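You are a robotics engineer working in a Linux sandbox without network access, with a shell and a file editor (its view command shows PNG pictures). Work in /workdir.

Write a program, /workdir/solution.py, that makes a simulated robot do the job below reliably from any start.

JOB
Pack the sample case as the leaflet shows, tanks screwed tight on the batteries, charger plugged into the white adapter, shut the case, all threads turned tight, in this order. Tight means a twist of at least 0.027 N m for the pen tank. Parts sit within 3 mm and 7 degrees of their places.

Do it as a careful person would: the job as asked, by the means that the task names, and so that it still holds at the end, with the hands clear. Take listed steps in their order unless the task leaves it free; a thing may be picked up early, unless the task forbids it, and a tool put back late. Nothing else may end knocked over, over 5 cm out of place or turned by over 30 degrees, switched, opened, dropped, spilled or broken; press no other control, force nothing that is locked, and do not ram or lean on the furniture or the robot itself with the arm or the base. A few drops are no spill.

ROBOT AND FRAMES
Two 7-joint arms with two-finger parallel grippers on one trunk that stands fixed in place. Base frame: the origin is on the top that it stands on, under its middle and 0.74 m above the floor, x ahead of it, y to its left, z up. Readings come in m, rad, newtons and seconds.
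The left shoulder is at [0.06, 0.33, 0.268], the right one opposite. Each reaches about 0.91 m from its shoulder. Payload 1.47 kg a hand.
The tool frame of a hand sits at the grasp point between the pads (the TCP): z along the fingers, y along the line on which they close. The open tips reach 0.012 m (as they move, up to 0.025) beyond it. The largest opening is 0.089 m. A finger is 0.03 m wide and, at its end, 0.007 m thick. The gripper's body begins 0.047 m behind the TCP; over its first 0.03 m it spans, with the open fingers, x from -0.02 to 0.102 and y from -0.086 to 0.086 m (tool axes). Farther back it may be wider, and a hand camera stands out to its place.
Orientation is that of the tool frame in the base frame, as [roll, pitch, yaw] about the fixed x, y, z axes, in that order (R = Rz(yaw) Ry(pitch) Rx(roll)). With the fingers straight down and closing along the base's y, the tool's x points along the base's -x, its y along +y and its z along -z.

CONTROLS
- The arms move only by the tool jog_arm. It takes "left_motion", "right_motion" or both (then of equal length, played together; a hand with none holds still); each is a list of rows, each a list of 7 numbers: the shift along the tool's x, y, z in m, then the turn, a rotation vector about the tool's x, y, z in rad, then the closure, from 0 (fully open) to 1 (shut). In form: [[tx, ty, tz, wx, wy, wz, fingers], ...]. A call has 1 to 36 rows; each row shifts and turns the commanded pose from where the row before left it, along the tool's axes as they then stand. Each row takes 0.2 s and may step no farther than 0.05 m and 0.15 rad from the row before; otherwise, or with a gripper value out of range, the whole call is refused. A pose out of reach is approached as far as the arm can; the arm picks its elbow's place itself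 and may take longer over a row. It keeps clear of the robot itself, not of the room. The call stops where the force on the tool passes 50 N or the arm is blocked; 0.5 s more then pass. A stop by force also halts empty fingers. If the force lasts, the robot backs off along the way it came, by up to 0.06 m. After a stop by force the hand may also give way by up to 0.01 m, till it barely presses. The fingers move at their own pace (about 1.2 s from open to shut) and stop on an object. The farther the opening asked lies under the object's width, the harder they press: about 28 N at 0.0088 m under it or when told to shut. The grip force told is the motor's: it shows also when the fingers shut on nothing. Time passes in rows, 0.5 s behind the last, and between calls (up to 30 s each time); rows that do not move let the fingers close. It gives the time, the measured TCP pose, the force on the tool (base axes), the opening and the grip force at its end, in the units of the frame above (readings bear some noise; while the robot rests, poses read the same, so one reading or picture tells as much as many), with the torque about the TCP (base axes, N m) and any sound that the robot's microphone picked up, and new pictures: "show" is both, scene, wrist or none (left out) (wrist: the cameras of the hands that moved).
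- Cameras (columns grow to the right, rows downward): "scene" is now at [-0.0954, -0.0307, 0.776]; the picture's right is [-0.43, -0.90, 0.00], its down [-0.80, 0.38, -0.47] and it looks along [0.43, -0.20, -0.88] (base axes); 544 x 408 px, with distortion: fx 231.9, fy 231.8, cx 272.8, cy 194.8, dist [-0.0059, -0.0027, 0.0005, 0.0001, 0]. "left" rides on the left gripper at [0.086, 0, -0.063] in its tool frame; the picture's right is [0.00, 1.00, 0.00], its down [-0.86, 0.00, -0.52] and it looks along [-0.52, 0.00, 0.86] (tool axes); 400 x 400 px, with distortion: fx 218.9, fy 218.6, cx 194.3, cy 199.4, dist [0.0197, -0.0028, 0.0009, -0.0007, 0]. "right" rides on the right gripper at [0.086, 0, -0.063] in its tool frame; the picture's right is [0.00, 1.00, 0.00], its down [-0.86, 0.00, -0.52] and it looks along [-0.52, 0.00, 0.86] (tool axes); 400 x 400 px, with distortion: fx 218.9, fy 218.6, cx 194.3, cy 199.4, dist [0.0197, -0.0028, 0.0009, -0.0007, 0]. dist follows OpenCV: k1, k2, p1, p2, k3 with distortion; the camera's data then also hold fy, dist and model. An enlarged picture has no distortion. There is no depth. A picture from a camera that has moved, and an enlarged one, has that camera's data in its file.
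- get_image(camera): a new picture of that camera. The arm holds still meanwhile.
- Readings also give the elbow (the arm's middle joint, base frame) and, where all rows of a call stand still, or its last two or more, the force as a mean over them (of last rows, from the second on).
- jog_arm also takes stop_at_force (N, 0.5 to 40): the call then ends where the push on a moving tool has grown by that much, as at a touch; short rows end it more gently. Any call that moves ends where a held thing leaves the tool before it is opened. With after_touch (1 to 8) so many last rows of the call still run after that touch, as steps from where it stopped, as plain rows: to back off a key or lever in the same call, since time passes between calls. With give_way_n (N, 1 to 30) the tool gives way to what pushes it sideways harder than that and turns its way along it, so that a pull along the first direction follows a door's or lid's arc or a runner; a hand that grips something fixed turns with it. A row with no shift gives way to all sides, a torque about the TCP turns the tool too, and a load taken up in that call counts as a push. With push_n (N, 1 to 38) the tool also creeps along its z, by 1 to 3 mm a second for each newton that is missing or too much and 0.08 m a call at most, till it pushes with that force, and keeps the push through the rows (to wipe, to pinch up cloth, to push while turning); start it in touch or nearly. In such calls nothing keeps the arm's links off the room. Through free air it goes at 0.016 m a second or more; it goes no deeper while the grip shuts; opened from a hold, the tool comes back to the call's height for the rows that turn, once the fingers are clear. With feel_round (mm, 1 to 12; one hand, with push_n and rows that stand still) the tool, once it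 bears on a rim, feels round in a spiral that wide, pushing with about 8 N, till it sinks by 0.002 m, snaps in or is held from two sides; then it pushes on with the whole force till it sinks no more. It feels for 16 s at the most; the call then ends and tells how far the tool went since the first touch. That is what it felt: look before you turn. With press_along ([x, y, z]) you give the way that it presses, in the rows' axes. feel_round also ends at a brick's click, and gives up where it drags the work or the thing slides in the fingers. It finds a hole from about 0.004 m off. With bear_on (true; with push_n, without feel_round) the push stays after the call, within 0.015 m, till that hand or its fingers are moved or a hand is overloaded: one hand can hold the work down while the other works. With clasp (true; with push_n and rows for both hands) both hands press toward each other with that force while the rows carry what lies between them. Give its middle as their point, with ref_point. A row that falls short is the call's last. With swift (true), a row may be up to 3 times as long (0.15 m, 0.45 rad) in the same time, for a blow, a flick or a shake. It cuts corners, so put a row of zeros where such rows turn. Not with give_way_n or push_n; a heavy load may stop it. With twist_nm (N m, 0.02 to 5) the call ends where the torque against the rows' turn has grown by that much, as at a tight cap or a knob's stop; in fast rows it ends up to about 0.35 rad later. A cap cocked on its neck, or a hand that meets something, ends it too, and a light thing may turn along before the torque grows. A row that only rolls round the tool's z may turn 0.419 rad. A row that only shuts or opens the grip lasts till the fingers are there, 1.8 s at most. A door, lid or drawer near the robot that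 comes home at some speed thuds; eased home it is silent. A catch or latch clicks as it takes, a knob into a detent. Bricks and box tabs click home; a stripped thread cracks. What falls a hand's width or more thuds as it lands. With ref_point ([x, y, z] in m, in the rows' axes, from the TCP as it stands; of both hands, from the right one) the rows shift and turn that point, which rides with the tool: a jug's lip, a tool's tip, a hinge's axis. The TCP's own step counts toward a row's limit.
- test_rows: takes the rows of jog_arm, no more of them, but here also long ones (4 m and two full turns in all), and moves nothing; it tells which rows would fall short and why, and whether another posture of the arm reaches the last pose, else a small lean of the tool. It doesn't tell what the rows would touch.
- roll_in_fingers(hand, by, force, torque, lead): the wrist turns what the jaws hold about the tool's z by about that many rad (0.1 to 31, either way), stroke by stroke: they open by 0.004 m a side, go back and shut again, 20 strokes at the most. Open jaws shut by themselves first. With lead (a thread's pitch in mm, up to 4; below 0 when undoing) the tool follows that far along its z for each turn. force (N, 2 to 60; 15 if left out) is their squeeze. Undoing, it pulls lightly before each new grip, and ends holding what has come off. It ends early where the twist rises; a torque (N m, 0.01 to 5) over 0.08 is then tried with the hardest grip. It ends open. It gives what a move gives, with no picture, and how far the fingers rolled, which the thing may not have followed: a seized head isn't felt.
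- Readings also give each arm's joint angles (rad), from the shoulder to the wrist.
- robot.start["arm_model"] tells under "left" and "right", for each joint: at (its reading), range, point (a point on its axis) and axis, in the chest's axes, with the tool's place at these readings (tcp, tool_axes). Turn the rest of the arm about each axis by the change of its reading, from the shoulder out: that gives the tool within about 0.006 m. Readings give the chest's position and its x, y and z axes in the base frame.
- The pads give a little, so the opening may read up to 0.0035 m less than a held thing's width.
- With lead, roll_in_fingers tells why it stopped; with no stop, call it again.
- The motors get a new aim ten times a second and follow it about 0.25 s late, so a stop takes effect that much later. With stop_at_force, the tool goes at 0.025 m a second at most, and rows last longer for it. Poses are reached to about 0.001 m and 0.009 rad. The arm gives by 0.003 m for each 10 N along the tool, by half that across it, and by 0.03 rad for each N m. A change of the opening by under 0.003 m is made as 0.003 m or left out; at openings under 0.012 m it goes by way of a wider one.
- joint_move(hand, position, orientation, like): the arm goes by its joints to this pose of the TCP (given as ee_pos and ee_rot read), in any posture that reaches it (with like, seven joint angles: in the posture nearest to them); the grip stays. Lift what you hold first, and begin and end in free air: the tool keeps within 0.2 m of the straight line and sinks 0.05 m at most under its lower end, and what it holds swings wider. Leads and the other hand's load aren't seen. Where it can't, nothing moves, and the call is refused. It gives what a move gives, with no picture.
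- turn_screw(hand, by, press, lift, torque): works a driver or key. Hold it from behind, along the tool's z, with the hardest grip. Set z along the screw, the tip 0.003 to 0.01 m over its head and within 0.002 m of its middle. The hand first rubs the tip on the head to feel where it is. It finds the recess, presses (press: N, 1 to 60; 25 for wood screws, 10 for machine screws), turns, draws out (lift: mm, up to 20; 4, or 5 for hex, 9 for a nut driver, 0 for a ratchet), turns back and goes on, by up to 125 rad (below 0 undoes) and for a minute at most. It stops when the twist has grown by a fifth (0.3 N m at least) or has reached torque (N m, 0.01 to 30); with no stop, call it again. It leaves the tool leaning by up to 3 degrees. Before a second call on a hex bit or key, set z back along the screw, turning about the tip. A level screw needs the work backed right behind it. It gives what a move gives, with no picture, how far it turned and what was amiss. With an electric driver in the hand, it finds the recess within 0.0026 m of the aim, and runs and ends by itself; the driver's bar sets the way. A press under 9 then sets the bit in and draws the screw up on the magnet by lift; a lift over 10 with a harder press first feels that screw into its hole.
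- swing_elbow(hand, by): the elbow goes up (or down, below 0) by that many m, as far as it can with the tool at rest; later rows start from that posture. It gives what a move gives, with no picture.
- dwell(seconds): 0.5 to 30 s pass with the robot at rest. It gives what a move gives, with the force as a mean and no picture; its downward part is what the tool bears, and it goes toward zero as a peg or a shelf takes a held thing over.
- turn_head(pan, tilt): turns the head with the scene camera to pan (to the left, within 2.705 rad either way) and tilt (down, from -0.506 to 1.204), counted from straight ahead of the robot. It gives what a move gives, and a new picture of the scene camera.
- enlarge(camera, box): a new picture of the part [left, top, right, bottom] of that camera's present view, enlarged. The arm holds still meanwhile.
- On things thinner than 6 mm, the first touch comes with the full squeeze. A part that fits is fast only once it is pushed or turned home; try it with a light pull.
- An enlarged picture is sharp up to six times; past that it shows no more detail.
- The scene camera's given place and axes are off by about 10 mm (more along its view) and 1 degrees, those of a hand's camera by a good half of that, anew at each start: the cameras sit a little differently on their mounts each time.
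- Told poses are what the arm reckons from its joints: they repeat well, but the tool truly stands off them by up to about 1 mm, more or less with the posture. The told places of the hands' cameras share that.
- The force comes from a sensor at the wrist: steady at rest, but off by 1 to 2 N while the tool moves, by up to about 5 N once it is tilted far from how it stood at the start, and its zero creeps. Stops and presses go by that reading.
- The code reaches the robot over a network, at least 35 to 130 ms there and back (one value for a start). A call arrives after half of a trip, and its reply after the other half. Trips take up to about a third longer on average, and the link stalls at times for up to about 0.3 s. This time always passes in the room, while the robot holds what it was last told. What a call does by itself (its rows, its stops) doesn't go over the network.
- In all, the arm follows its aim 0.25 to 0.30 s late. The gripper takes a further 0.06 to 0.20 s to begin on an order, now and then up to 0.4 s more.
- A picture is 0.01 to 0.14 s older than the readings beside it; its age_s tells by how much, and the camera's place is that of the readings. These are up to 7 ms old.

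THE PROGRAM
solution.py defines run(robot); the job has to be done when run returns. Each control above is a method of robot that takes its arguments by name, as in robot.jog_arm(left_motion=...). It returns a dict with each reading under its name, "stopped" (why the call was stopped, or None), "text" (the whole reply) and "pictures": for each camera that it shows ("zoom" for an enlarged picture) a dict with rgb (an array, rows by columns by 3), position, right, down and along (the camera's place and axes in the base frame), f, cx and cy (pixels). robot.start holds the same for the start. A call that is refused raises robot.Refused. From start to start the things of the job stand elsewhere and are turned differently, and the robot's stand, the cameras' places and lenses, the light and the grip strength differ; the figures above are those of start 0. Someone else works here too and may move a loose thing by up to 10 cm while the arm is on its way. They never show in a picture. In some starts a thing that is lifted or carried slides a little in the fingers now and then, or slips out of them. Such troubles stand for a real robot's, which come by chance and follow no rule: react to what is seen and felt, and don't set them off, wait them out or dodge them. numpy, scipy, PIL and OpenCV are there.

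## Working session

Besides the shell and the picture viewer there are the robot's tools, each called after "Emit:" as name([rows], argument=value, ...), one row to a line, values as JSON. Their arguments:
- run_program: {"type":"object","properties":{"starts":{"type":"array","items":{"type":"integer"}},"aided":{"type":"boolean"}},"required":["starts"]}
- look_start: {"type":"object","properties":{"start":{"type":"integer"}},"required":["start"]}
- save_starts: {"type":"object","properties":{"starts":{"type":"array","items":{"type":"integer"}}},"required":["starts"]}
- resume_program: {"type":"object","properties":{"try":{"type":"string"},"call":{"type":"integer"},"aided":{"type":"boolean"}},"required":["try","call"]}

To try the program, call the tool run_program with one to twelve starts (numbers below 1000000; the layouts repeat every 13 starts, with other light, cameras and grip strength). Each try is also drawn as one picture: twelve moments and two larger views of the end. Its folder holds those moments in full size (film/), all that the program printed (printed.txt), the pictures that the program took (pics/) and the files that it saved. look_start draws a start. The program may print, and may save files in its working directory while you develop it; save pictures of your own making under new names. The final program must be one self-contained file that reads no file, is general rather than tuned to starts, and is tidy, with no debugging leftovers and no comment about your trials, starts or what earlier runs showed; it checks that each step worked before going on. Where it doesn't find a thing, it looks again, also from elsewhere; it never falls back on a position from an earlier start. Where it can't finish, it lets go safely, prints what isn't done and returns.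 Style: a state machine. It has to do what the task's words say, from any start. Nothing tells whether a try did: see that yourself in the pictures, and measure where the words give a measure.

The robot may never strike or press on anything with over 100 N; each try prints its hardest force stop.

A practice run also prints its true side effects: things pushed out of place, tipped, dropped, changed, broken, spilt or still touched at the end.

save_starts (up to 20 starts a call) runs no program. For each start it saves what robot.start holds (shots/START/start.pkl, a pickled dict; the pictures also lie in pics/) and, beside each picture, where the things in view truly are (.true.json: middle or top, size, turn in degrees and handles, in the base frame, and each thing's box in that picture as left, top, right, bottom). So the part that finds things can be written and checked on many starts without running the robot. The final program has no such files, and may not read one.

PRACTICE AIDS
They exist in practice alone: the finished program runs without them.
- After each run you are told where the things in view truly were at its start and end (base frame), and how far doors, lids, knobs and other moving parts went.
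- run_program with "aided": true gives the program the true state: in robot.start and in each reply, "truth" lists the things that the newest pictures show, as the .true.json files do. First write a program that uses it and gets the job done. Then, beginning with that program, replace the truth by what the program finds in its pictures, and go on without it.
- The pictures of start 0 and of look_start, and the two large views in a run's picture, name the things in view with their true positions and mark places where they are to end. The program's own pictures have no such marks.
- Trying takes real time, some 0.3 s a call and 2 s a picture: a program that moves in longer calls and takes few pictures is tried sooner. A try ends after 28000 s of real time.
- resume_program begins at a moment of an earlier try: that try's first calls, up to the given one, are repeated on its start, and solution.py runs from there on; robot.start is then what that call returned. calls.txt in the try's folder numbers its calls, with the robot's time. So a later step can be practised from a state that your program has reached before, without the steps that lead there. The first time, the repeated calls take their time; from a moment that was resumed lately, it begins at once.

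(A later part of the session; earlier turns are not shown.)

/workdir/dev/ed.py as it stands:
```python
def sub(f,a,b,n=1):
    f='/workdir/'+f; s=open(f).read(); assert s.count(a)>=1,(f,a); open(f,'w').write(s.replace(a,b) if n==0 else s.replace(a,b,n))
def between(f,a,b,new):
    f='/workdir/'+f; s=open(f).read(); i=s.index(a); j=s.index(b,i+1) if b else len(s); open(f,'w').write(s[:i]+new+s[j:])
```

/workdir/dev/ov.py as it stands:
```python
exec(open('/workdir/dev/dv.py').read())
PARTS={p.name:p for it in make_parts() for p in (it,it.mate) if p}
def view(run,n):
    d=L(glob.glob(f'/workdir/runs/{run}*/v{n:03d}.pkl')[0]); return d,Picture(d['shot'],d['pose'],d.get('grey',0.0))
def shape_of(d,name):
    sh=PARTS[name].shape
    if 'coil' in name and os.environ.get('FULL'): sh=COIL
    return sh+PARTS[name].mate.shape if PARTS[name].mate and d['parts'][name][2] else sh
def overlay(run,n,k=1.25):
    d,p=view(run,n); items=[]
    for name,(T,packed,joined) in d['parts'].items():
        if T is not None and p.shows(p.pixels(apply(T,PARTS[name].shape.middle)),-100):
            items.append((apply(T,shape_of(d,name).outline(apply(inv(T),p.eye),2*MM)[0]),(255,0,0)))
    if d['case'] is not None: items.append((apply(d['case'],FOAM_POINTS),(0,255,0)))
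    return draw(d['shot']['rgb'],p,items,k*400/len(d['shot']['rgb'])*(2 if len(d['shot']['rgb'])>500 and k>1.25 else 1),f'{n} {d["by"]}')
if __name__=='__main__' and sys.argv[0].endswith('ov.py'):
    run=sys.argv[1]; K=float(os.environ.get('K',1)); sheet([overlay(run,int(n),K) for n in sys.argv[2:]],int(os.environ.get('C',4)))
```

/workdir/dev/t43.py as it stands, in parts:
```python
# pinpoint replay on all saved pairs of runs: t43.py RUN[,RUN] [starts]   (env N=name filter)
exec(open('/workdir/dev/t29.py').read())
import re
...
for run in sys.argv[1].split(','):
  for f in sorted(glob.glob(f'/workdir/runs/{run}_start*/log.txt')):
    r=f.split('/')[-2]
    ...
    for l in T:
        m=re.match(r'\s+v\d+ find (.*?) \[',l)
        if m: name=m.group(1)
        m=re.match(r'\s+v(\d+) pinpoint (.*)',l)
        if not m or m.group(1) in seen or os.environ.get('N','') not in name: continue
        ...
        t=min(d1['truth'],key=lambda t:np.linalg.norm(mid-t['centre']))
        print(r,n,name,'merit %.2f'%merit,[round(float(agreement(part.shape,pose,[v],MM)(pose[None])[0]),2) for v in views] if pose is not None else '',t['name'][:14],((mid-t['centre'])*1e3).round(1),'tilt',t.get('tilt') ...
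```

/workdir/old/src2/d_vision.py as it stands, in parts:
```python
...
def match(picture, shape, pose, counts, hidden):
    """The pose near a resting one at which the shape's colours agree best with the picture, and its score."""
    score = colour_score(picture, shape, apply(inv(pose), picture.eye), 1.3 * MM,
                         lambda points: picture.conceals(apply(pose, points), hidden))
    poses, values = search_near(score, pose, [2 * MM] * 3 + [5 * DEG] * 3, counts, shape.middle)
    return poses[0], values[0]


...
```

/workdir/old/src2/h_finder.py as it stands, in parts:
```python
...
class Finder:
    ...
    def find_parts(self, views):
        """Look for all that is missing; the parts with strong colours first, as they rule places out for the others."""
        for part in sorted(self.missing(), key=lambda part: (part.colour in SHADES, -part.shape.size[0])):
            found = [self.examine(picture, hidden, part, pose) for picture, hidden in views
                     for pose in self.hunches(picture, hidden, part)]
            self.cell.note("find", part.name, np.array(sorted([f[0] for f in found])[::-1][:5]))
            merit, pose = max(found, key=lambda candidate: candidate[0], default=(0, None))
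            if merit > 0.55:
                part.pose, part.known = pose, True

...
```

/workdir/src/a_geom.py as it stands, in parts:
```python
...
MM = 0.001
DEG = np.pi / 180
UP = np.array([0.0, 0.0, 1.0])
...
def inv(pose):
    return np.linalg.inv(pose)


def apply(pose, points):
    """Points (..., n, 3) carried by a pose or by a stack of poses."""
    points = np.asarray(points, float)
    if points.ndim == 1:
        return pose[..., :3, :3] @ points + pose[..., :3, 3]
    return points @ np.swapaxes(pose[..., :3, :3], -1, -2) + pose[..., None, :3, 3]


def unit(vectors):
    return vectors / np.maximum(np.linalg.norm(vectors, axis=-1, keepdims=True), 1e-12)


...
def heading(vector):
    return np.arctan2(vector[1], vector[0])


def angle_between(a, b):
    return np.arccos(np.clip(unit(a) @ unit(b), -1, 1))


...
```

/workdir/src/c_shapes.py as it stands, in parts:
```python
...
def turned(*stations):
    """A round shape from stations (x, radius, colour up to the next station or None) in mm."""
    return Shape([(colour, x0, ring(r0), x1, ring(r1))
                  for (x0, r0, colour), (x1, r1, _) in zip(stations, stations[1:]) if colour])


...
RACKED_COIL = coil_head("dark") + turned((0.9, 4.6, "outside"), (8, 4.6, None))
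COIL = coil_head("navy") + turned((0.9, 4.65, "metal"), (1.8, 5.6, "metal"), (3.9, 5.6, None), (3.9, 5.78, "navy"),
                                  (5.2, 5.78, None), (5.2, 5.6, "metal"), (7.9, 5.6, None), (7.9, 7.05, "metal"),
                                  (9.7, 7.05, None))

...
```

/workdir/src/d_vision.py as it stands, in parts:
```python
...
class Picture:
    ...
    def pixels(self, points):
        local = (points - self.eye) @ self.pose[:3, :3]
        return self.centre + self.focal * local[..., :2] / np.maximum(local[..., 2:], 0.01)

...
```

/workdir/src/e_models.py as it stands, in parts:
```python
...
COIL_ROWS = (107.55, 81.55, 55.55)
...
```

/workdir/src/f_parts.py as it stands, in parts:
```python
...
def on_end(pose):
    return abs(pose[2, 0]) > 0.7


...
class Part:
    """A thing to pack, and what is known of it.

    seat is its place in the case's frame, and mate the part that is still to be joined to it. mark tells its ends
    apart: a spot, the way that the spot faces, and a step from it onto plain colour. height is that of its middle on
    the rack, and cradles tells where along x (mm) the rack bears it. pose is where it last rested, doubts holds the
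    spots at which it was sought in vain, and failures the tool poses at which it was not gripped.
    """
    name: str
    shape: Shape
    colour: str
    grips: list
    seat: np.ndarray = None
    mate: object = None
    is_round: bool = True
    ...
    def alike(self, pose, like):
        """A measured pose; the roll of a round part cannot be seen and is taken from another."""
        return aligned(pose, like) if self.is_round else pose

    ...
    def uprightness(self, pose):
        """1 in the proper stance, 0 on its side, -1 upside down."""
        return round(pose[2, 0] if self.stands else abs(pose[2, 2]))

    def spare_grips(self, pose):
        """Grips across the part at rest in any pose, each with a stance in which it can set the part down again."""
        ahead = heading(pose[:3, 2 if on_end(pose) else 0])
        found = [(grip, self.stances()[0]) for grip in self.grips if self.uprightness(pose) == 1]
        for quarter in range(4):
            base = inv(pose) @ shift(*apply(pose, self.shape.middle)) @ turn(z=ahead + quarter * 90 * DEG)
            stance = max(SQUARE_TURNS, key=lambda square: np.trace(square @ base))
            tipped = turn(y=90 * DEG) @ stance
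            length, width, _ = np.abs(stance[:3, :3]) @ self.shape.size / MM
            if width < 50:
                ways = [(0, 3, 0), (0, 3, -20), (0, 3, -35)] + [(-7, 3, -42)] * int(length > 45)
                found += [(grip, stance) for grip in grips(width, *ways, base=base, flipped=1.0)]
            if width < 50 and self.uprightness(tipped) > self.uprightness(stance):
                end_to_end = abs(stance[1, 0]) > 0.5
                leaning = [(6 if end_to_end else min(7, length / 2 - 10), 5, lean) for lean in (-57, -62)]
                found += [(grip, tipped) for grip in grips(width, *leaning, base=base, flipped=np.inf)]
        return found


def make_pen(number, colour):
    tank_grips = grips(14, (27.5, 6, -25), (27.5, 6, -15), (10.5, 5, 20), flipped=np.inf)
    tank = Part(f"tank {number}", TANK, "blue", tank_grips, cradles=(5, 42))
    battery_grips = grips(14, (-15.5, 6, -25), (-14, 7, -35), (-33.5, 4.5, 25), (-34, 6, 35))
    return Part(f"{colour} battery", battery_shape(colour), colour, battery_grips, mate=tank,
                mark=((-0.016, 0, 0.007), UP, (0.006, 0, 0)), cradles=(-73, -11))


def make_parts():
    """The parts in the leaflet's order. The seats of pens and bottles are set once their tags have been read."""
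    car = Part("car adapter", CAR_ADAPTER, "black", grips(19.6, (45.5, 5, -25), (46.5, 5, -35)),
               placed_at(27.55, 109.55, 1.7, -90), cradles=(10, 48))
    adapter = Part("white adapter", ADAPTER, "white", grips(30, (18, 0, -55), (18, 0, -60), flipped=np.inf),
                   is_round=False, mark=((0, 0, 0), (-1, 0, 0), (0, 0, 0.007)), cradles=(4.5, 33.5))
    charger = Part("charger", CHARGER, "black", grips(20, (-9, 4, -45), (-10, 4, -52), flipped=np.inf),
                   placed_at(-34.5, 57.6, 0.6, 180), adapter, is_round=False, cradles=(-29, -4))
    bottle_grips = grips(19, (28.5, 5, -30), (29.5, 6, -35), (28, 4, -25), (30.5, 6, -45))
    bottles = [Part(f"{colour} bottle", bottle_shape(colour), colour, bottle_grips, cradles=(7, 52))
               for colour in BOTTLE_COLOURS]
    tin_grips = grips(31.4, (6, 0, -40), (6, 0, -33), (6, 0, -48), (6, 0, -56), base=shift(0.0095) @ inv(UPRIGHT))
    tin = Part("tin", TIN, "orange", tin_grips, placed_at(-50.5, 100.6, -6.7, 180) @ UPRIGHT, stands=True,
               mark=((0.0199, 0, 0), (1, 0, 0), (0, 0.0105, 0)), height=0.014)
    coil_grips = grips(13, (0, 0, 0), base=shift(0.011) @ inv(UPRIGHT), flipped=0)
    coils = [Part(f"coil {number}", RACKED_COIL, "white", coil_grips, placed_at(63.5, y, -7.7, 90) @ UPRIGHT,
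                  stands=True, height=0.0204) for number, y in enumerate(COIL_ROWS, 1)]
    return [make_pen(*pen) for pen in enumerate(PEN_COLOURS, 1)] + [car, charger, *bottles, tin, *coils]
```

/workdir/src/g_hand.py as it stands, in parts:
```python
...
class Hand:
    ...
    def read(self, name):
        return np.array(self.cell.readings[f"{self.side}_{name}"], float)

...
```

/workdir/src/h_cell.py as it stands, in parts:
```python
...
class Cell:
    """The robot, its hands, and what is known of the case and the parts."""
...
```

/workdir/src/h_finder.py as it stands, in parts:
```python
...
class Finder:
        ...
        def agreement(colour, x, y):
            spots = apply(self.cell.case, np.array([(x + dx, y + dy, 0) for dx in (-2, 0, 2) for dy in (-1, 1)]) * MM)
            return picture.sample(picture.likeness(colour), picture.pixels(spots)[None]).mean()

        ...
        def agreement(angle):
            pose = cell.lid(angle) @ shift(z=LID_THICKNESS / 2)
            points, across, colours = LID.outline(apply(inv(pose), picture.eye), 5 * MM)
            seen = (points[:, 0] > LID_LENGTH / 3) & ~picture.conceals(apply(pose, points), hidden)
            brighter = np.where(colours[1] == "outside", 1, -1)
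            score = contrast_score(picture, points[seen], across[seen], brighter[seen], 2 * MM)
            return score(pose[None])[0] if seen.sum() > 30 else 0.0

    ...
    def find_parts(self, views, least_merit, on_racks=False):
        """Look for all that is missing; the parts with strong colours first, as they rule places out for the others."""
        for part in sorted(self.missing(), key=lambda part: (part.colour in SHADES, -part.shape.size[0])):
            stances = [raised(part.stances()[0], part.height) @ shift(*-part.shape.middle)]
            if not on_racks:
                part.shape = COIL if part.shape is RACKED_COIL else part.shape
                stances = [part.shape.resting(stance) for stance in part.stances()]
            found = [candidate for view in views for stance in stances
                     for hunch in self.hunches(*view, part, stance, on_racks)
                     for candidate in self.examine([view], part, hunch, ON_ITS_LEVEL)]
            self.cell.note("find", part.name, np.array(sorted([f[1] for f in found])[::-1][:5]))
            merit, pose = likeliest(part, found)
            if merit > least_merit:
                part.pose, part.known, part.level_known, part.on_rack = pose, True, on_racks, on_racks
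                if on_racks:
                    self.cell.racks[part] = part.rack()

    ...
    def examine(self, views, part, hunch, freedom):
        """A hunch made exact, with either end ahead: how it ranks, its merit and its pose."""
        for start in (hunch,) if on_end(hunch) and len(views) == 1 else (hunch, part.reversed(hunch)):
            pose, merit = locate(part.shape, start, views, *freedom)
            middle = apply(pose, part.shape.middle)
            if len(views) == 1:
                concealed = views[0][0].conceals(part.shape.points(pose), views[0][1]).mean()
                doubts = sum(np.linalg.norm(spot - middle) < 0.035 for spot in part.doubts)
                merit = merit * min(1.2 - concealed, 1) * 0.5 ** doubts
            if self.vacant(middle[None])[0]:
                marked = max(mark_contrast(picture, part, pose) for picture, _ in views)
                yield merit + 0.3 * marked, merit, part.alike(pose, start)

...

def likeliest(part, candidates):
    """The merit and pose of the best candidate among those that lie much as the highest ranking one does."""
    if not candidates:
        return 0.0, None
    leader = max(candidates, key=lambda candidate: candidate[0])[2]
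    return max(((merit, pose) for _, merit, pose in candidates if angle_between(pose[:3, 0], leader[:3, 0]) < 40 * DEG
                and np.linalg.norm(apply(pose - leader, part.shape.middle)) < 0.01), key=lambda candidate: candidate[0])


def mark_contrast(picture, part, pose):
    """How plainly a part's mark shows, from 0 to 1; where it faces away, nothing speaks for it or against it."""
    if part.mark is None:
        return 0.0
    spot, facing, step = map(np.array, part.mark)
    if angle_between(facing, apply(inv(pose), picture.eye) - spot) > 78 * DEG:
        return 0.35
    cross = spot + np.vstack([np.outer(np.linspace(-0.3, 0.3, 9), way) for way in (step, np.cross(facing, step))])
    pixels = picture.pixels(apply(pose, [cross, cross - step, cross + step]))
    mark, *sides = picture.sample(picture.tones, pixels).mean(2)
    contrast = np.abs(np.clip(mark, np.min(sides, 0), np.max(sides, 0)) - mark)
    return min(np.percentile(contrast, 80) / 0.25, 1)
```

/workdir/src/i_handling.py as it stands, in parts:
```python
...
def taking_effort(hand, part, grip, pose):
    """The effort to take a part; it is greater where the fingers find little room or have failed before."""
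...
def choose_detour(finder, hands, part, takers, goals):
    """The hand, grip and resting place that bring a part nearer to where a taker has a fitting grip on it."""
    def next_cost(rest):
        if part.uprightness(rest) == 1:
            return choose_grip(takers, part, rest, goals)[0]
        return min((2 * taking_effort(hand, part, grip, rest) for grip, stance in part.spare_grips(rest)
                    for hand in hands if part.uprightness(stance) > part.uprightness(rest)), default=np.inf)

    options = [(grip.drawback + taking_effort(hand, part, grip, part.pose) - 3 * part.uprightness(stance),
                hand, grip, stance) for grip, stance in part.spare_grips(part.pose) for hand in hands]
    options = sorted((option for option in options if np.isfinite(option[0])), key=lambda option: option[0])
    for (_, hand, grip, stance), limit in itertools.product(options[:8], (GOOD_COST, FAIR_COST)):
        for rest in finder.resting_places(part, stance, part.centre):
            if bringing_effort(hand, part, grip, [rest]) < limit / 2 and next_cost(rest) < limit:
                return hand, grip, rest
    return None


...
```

View /workdir/pics/m1.png

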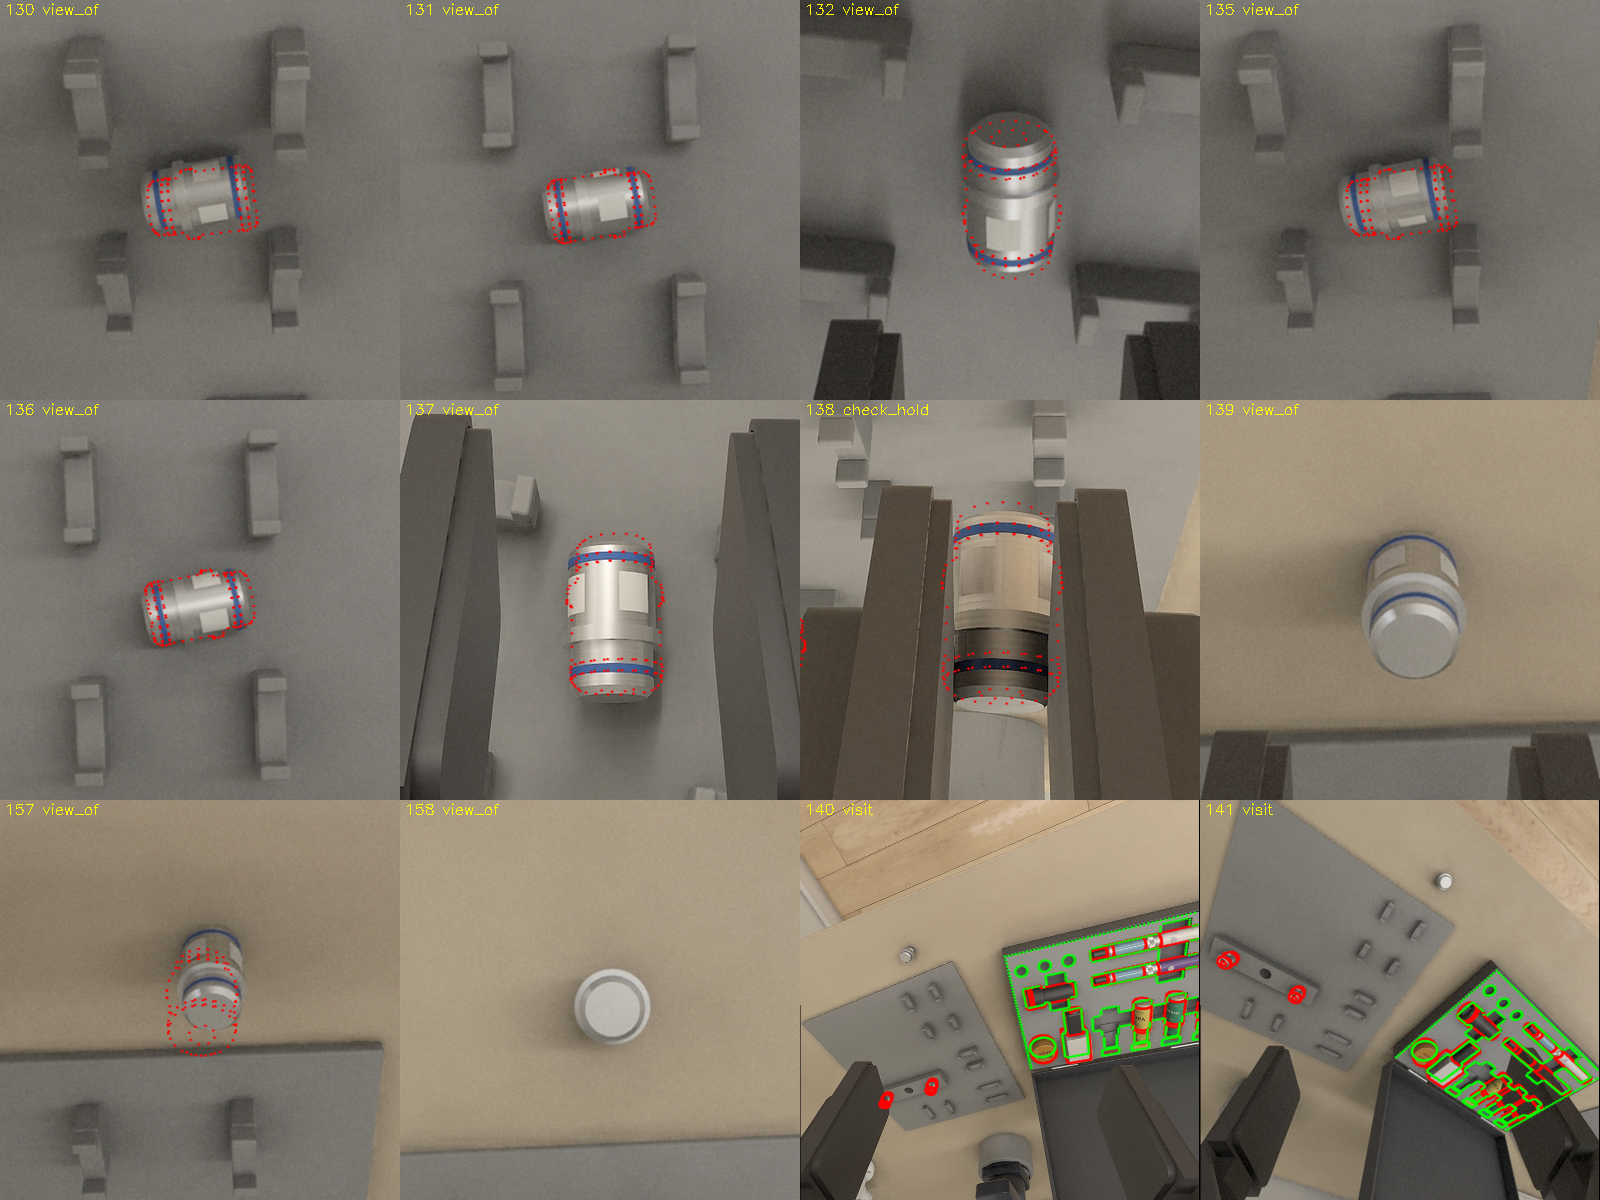

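```bash
cd /workdir; cat dev/t29.py | head -30; cat > dev/t49.py <<'E'
# coil ends: true vs reversed on saved pinpoint pairs
exec(open('/workdir/dev/t29.py').read())
import re
Cell.note=lambda *a:0
S=[]
for run in ('036','037','038'):
  for f in sorted(glob.glob(f'/workdir/runs/{run}_start*/log.txt')):
    r=f.split('/')[-2]; T=open(f).read().split('\n'); name=None; seen=set()
    for l in T:
        m=re.match(r'\s+v\d+ find (.*?) \[',l)
        if m: name=m.group(1)
        m=re.match(r'\s+v(\d+) pinpoint (.*)',l)
        if not m or m.group(1) in seen or 'coil' not in name: continue
        seen.add(m.group(1)); n=int(m.group(1)); (d0,p0),(d1,p1)=view(r,n-1),view(r,n)
        P=d1['parts'].get(name,[None])[0]
        if P is None or on_end(P): continue
        mid=apply(P,COIL.middle); t=min(d1['truth'],key=lambda t:np.linalg.norm(mid-t['centre']))
        if 'coil' in t['name']: S.append((r,n,name,P))
pickle.dump(S,open('/tmp/coils.pkl','wb'))
tiles=[]
for r,n,name,P in S:
    d,p=view(r,n); c=p.pixels(apply(P,COIL.middle)); a=unit(p.pixels(apply(P,COIL.middle+(.005,0,0)))-c); s=p.focal/np.linalg.norm(p.eye-P[:3,3])*.034/200
    M=np.array([[a[0]*s,-a[1]*s,0],[a[1]*s,a[0]*s,0]]); M[:,2]=c-M[:,:2]@(100,100)
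    im=cv2.warpAffine(d['shot']['rgb'],M,(200,200),flags=cv2.WARP_INVERSE_MAP|cv2.INTER_CUBIC); cv2.putText(im,f'{r[1:3]}/{r[-2:]} {n}',(2,12),0,.45,(255,255,0)); tiles.append(im)
while len(tiles)%6: tiles.append(0*tiles[0])
cv2.imwrite('pics/m1.png',np.vstack([np.hstack(tiles[i:i+6]) for i in range(0,len(tiles),6)])[...,::-1])
E
python3 dev/t49.py
```

```text
exec(open('/workdir/dev/ov.py').read())
def cell_of(d):
    m=mock(0); c=m.cell; c.case=d['case']
    for s,(tool,op,name,hold) in d['hands'].items():
        h=c.hands[s]; c.readings[s+'_ee_pos']=tool[:3,3]; c.readings[s+'_ee_rot']=Rotation.from_matrix(tool[:3,:3]).as_euler('xyz'); c.readings[s+'_grip_width']=op; h.hold=hold
        h.part=next((p for p in c.parts if p.name==name),None)
    c.items=[p for p in c.items if p.name in d['parts']]
    for p in list(c.items):
        if p.mate and d['parts'][p.name][2]: p.join_mate()
    for p in c.parts:
        T,p.packed,_=d['parts'][p.name]; p.known=T is not None; p.pose=T
        if p.packed: p.seat=inv(c.case)@T
    return c
def views(run,by):
    for f in sorted(glob.glob(f'/workdir/runs/{run}*/v*.pkl')):
        d=L(f)
        if d['by'] in by: yield f.split('/')[-2][-2:],d,Picture(d['shot'],d['pose'],d['grey'])
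if sys.argv[0].endswith('t29.py'):
  ims=[]; Cell.note=lambda *a:0; R=[]
  for s,d,p in views('026',('check_case',)):
    c=cell_of(d); before=c.case; o=case_outline(c.screen(margin=2*MM)); P=o(p,c.case)[0]
    T,share=fit([(p,o)],c.case,[0.01,0.01,0.001,0.003,0.003,0.1],2*MM)
    R.append((share,len(P),s,d['n'],d['hands'][d['side']][2],d,p,P,np.linalg.norm(offset(before,T)[:3])*1e3))
  R.sort(key=lambda r:r[0]); print([(round(r[0],2),)+r[1:5]+(round(r[8],1),) for r in R[:16]],len(R),np.median([r[0] for r in R]))
  seen=set()
  for r in R:
    if (r[2],r[4]) not in seen and len(ims)<4: seen.add((r[2],r[4])); ims.append(draw(r[5]['shot']['rgb'],r[6],[(apply(r[5]['case'],r[7]),(0,255,0))],.85,str(r[2:5])))
  sheet(ims,4)
```

View /workdir/pics/m1.png

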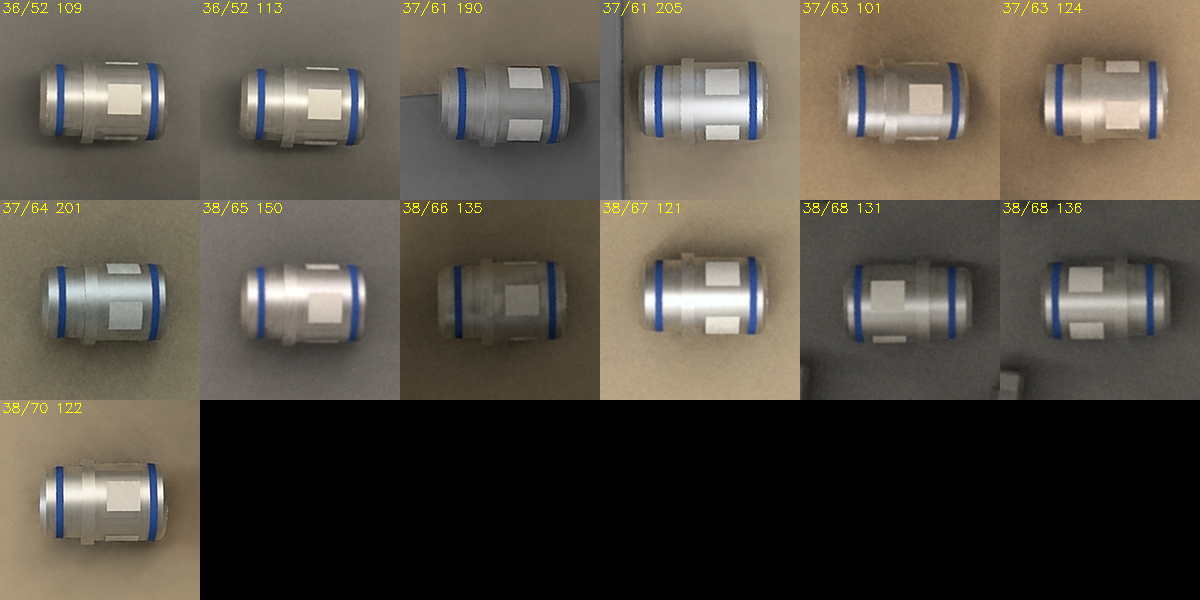

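```bash
cd /workdir; cp -r src old/src_038x; python3 - <<'E'
exec(open('dev/ed.py').read())
sub('src/h_finder.py','''    spot, facing, step = map(np.array, part.mark)
''','''    spot, facing, step, breadth = map(np.array, part.mark)
''')
sub('src/h_finder.py','''    cross = spot + np.vstack([np.outer(np.linspace(-0.3, 0.3, 9), way) for way in (step, np.cross(facing, step))])
''','''    ways = 0.3 * step, breadth / 2 * unit(np.cross(facing, step))
    cross = spot + np.vstack([np.outer(np.linspace(-1, 1, 9), way) for way in ways])
''')
sub('src/h_finder.py','np.percentile(contrast, 80)','np.percentile(contrast, 85)')
sub('src/f_parts.py','(0.006, 0, 0)), cradles','(0.006, 0, 0), 0.004), cradles')
sub('src/f_parts.py','(0, 0, 0.007)), cradles','(0, 0, 0.007), 0.006), cradles')
sub('src/f_parts.py','(0, 0.0105, 0)), height','(0, 0.0105, 0), 0.006), height')
sub('src/f_parts.py','stands=True, height=0.0204) for number, y in enumerate(COIL_ROWS, 1)]','''stands=True, mark=((0.015, 0, 0.0058), UP, (0.0034, 0, 0), 0.009), height=0.0204)
             for number, y in enumerate(COIL_ROWS, 1)]''')
sub('src/f_parts.py','''a spot, the way that the spot faces, and a step from it onto plain colour. height is that of its middle on
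    the rack, and cradles tells where along x (mm) the rack bears it. pose is where it last rested, doubts holds the
    spots at which it was sought in vain, and failures the tool poses at which it was not gripped.''','''a spot, the way that it faces, a step from it onto plain colour, and its breadth. height is that of its
    middle on the rack, and cradles tells where along x (mm) the rack bears it. pose is where it last rested, doubts
    holds the spots at which it was sought in vain, and failures the tool poses at which it was not gripped.''')
sub('src/h_finder.py','''with either end ahead: how it ranks, its merit and its pose."""''','''with either end ahead: its merit, how plainly its mark shows, and its pose."""''')
sub('src/h_finder.py','yield merit + 0.3 * marked, merit, part.alike(pose, start)','yield merit, marked, part.alike(pose, start)')
between('src/h_finder.py','def likeliest','def mark_contrast','''def likeliest(part, candidates):
    """The merit and pose of the best candidate; the part's mark has a say in which way round it lies."""
    if not candidates:
        return 0.0, None
    ranked = sorted(candidates, key=lambda candidate: -candidate[0])
    best, ends = ranked[0][2], {}
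    for merit, marked, pose in ranked:
        alignment = pose[:3, 0] @ best[:3, 0]
        if abs(alignment) > 0.8 and np.linalg.norm(apply(pose - best, part.shape.middle)) < 0.01:
            ends.setdefault(alignment > 0, (merit + 0.5 * marked, merit, pose))
    return max(ends.values(), key=lambda end: end[0])[1:]


''')
import re
s=open('src/h_finder.py').read().replace('[f[1] for f in found]','[f[0] for f in found]'); open('src/h_finder.py','w').write(s)
sub('src/c_shapes.py','''turned((0.9, 4.65, "metal"), (1.8, 5.6, "metal"), (3.9, 5.6, None), (3.9, 5.78, "navy"),
                                  (5.2, 5.78, None), (5.2, 5.6, "metal"), (7.9, 5.6, None), (7.9, 7.05, "metal"),
                                  (9.7, 7.05, None))''','''turned((0.9, 4.65, "white"), (1.8, 5.6, "metal"), (3.9, 5.6, None), (3.9, 5.78, "navy"),
                                  (5.2, 5.78, None), (5.2, 5.6, "metal"), (7.9, 5.6, None), (7.9, 7.05, "white"),
                                  (8, 7.05, "metal"), (9.7, 7.05, None))''')
s=open('dev/t43.py').read()
s=s.replace("print(r,n,name,'merit","b=max(found,key=lambda c:c[0])[2] if found else None; E={}\n        for m_,k_,p_ in sorted(found,key=lambda c:-c[0]):\n            if abs(p_[:3,0]@pose[:3,0])>.8 and np.linalg.norm(apply(p_-pose,part.shape.middle))<.01: E.setdefault('+' if p_[:3,0]@pose[:3,0]>0 else '-','%.2f/%.2f'%(m_,k_))\n        print(r,n,name,E.get('+'),E.get('-'),'yaw',t.get('yaw'),'%.0f'%(heading(pose[:3,0])/DEG) if pose is not None else '','merit").replace("[round(float(agreement(part.shape,pose,[v],MM)(pose[None])[0]),2) for v in views] if pose is not None else '',","").replace("np.arccos(abs(pose[2,0]))","np.arccos(pose[2,0])")
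open('dev/t43.py','w').write(s)
E
(N=coil timeout 570 python3 dev/t43.py 038 > /tmp/a.txt 2>&1 &  N=coil timeout 570 python3 dev/t43.py 036,037 > /tmp/b.txt 2>&1; wait); cat /tmp/b.txt /tmp/a.txt | cut -c1-170
```

```text
036_start52 109 coil 3 0.62/1.00 0.56/0.47 yaw -34.0 -91 merit 0.62 spare coil [-0.1 -0.2  0.7] tilt 93 vs 92 12s
036_start52 113 coil 3 0.55/1.00 0.56/0.35 yaw -34.0 -91 merit 0.55 spare coil [-0.2 -0.3  0.6] tilt 93 vs 92 12s
037_start59 111 coil 3 0.85/0.35 0.58/0.35 yaw 61.0 157 merit 0.85 spare coil [ 0.2  0.3 -0.3] tilt 0 vs 0 11s
037_start61 190 coil 1 0.46/1.00 0.45/0.46 yaw 81.0 168 merit 0.46 spare coil [-0.1 -0.8 -0.6] tilt 93 vs 94 11s
037_start61 205 coil 2 0.42/0.17 None yaw 85.0 173 merit 0.42 spare coil [ 0.9 -1.  -0.9] tilt 93 vs 90 11s
037_start61 216 coil 3 0.55/0.83 0.43/0.60 yaw 79.0 -99 merit 0.55 spare coil [-0.1  0.6 -1.6] tilt 0 vs 7 10s
037_start61 221 coil 3 0.84/0.91 0.42/0.35 yaw 79.0 175 merit 0.84 spare coil [ 0.8  0.  -0.8] tilt 0 vs 2 11s
037_start61 231 coil 3 0.15/0.07 0.08/0.18 yaw -109.0 157 merit 0.15 menthol sample [-32.1  17.3  25.4] tilt 90 vs 88 9s
037_start61 241 coil 3 0.07/0.25 0.15/0.00 yaw -109.0 164 merit 0.07 tobacco sample [-56.4  28.2  -0.2] tilt 90 vs 69 8s
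037_start61 251 coil 3 0.58/0.35 0.41/0.45 yaw 79.0 67 merit 0.58 spare coil [-0.2 -0.1 -0.7] tilt 0 vs 5 11s
037_start61 261 coil 3 0.17/0.35 0.12/0.35 yaw -109.0 87 merit 0.17 cherry sample  [-45.2  -4.2  -3.9] tilt 90 vs 167 9s
037_start63 101 coil 1 0.50/1.00 0.46/0.68 yaw 60.0 150 merit 0.50 spare coil [-0.4 -0.   0.2] tilt 93 vs 94 11s
037_start63 124 coil 3 0.68/1.00 0.33/0.16 yaw 120.0 22 merit 0.68 spare coil [-0.4  0.4  0.4] tilt 93 vs 96 11s
037_start64 187 coil 1 0.82/1.00 0.53/0.35 yaw -4.0 -170 merit 0.82 spare coil [-0.2  0.1 -0.7] tilt 0 vs 1 10s
037_start64 201 coil 3 0.40/1.00 0.50/0.11 yaw -65.0 -153 merit 0.40 spare coil [0.3 0.2 0.5] tilt 93 vs 94 12s
038_start65 150 coil 3 0.36/0.61 0.45/0.35 yaw 164.0 -143 merit 0.36 spare coil [0.4 0.7 0.6] tilt 93 vs 94 11s
038_start65 156 coil 3 0.74/0.35 0.46/0.35 yaw -89.0 174 merit 0.74 spare coil [ 0.1  0.5 -1.2] tilt 0 vs 1 11s
038_start65 159 coil 3 0.75/0.67 0.47/0.35 yaw -89.0 -179 merit 0.75 spare coil [ 0.4  0.3 -0.6] tilt 0 vs 1 10s
038_start65 162 coil 3 0.75/0.77 0.47/1.00 yaw -89.0 -178 merit 0.75 spare coil [ 0.2  0.4 -0.7] tilt 0 vs 1 10s
038_start65 165 coil 3 0.74/0.74 0.47/0.35 yaw -89.0 152 merit 0.74 spare coil [ 0.3  0.2 -0.5] tilt 0 vs 1 11s
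038_start66 98 coil 1 0.55/1.00 0.81/0.39 yaw 67.0 172 merit 0.55 spare coil [-0.2 -0.8  0.5] tilt 0 vs 173 10s
038_start66 104 coil 1 0.85/0.35 0.55/0.35 yaw 67.0 138 merit 0.85 spare coil [ 0.6 -0.1 -0.2] tilt 0 vs 2 11s
038_start66 125 coil 3 0.21/0.35 0.13/0.35 yaw -88.0 -93 merit 0.21 tobacco sample [-40.6 -20.5  -8.4] tilt 90 vs 169 10s
038_start66 135 coil 3 0.60/0.65 0.38/0.61 yaw -139.0 29 merit 0.60 spare coil [-0.6 -0.3 -0.4] tilt 93 vs 93 11s
038_start67 121 coil 3 0.57/1.00 0.39/0.22 yaw 141.0 48 merit 0.57 spare coil [ 1.  -0.5  0.3] tilt 93 vs 93 10s
038_start68 131 coil 1 0.56/1.00 0.59/0.25 yaw 8.0 -81 merit 0.56 spare coil [-0.   0.6  0.2] tilt 93 vs 91 10s
038_start68 136 coil 1 0.58/0.72 0.61/0.08 yaw 9.0 -78 merit 0.58 spare coil [-0.5  0.   0.3] tilt 93 vs 92 11s
038_start68 158 coil 1 0.31/1.00 0.60/0.35 yaw 33.0 173 merit 0.31 spare coil [2.4 0.1 0.3] tilt 180 vs 6 11s
038_start68 168 coil 1 0.28/0.79 None yaw 93.0 7 merit 0.28 spare coil [-13.5  -1.1  -8.7] tilt 0 vs 36 9s
038_start68 178 coil 1 0.10/1.00 0.14/0.30 yaw -124.0 156 merit 0.10 cherry sample  [ 15.3 -12.2   1.7] tilt 90 vs 111 11s
038_start69 166 coil 3 0.74/0.93 0.51/0.35 yaw 88.0 131 merit 0.74 spare coil [ 0.4 -0.9 -0. ] tilt 0 vs 1 11s
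038_start70 122 coil 3 0.60/1.00 0.49/0.30 yaw -62.0 -138 merit 0.60 spare coil [0.3 0.1 1. ] tilt 93 vs 93 10s
```

```bash
cd /workdir; cp old/src_038x/c_shapes.py src/c_shapes.py; python3 - <<'E'
exec(open('dev/ed.py').read())
sub('src/h_finder.py','''    if angle_between(facing, apply(inv(pose), picture.eye) - spot) > 78 * DEG:
''','''    if angle_between(facing, apply(inv(pose), picture.eye) - spot) > 78 * DEG or on_end(pose) and facing[2]:
''')
sub('src/h_finder.py','''from 0 to 1; where it faces away, nothing speaks for it or against it."""''','''from 0 to 1. One that faces away, or is on a standing side, tells nothing."""''')
sub('src/f_parts.py','''            if width < 50:
                ways''','''            if width < 70:
                ways''')
sub('src/i_handling.py','''    options = [(grip.drawback + taking_effort(hand, part, grip, part.pose) - 3 * part.uprightness(stance),
                hand, grip, stance) for''','''    options = [(grip.drawback + 2 * (grip.width > 0.05) + taking_effort(hand, part, grip, part.pose)
                - 3 * part.uprightness(stance), hand, grip, stance)
               for''')
E
grep -n "options = \[(grip" -A4 src/i_handling.py; (timeout 1500 python3 dev/t43.py 038 > /tmp/a.txt 2>&1 &  timeout 1500 python3 dev/t43.py 036,037 > /tmp/b.txt 2>&1; wait); cat /tmp/b.txt /tmp/a.txt | cut -c1-150
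```

```text
71:    options = [(grip.drawback + 2 * (grip.width > 0.05) + taking_effort(hand, part, grip, part.pose)
72-                - 3 * part.uprightness(stance), hand, grip, stance)
73-               for grip, stance in part.spare_grips(part.pose) for hand in hands]
74-    options = sorted((option for option in options if np.isfinite(option[0])), key=lambda option: option[0])
75-    for (_, hand, grip, stance), limit in itertools.product(options[:8], (GOOD_COST, FAIR_COST)):
Still running in the background as job /tmp/bash_jobs.1000/bae32fd03afe (pid 11587).
```

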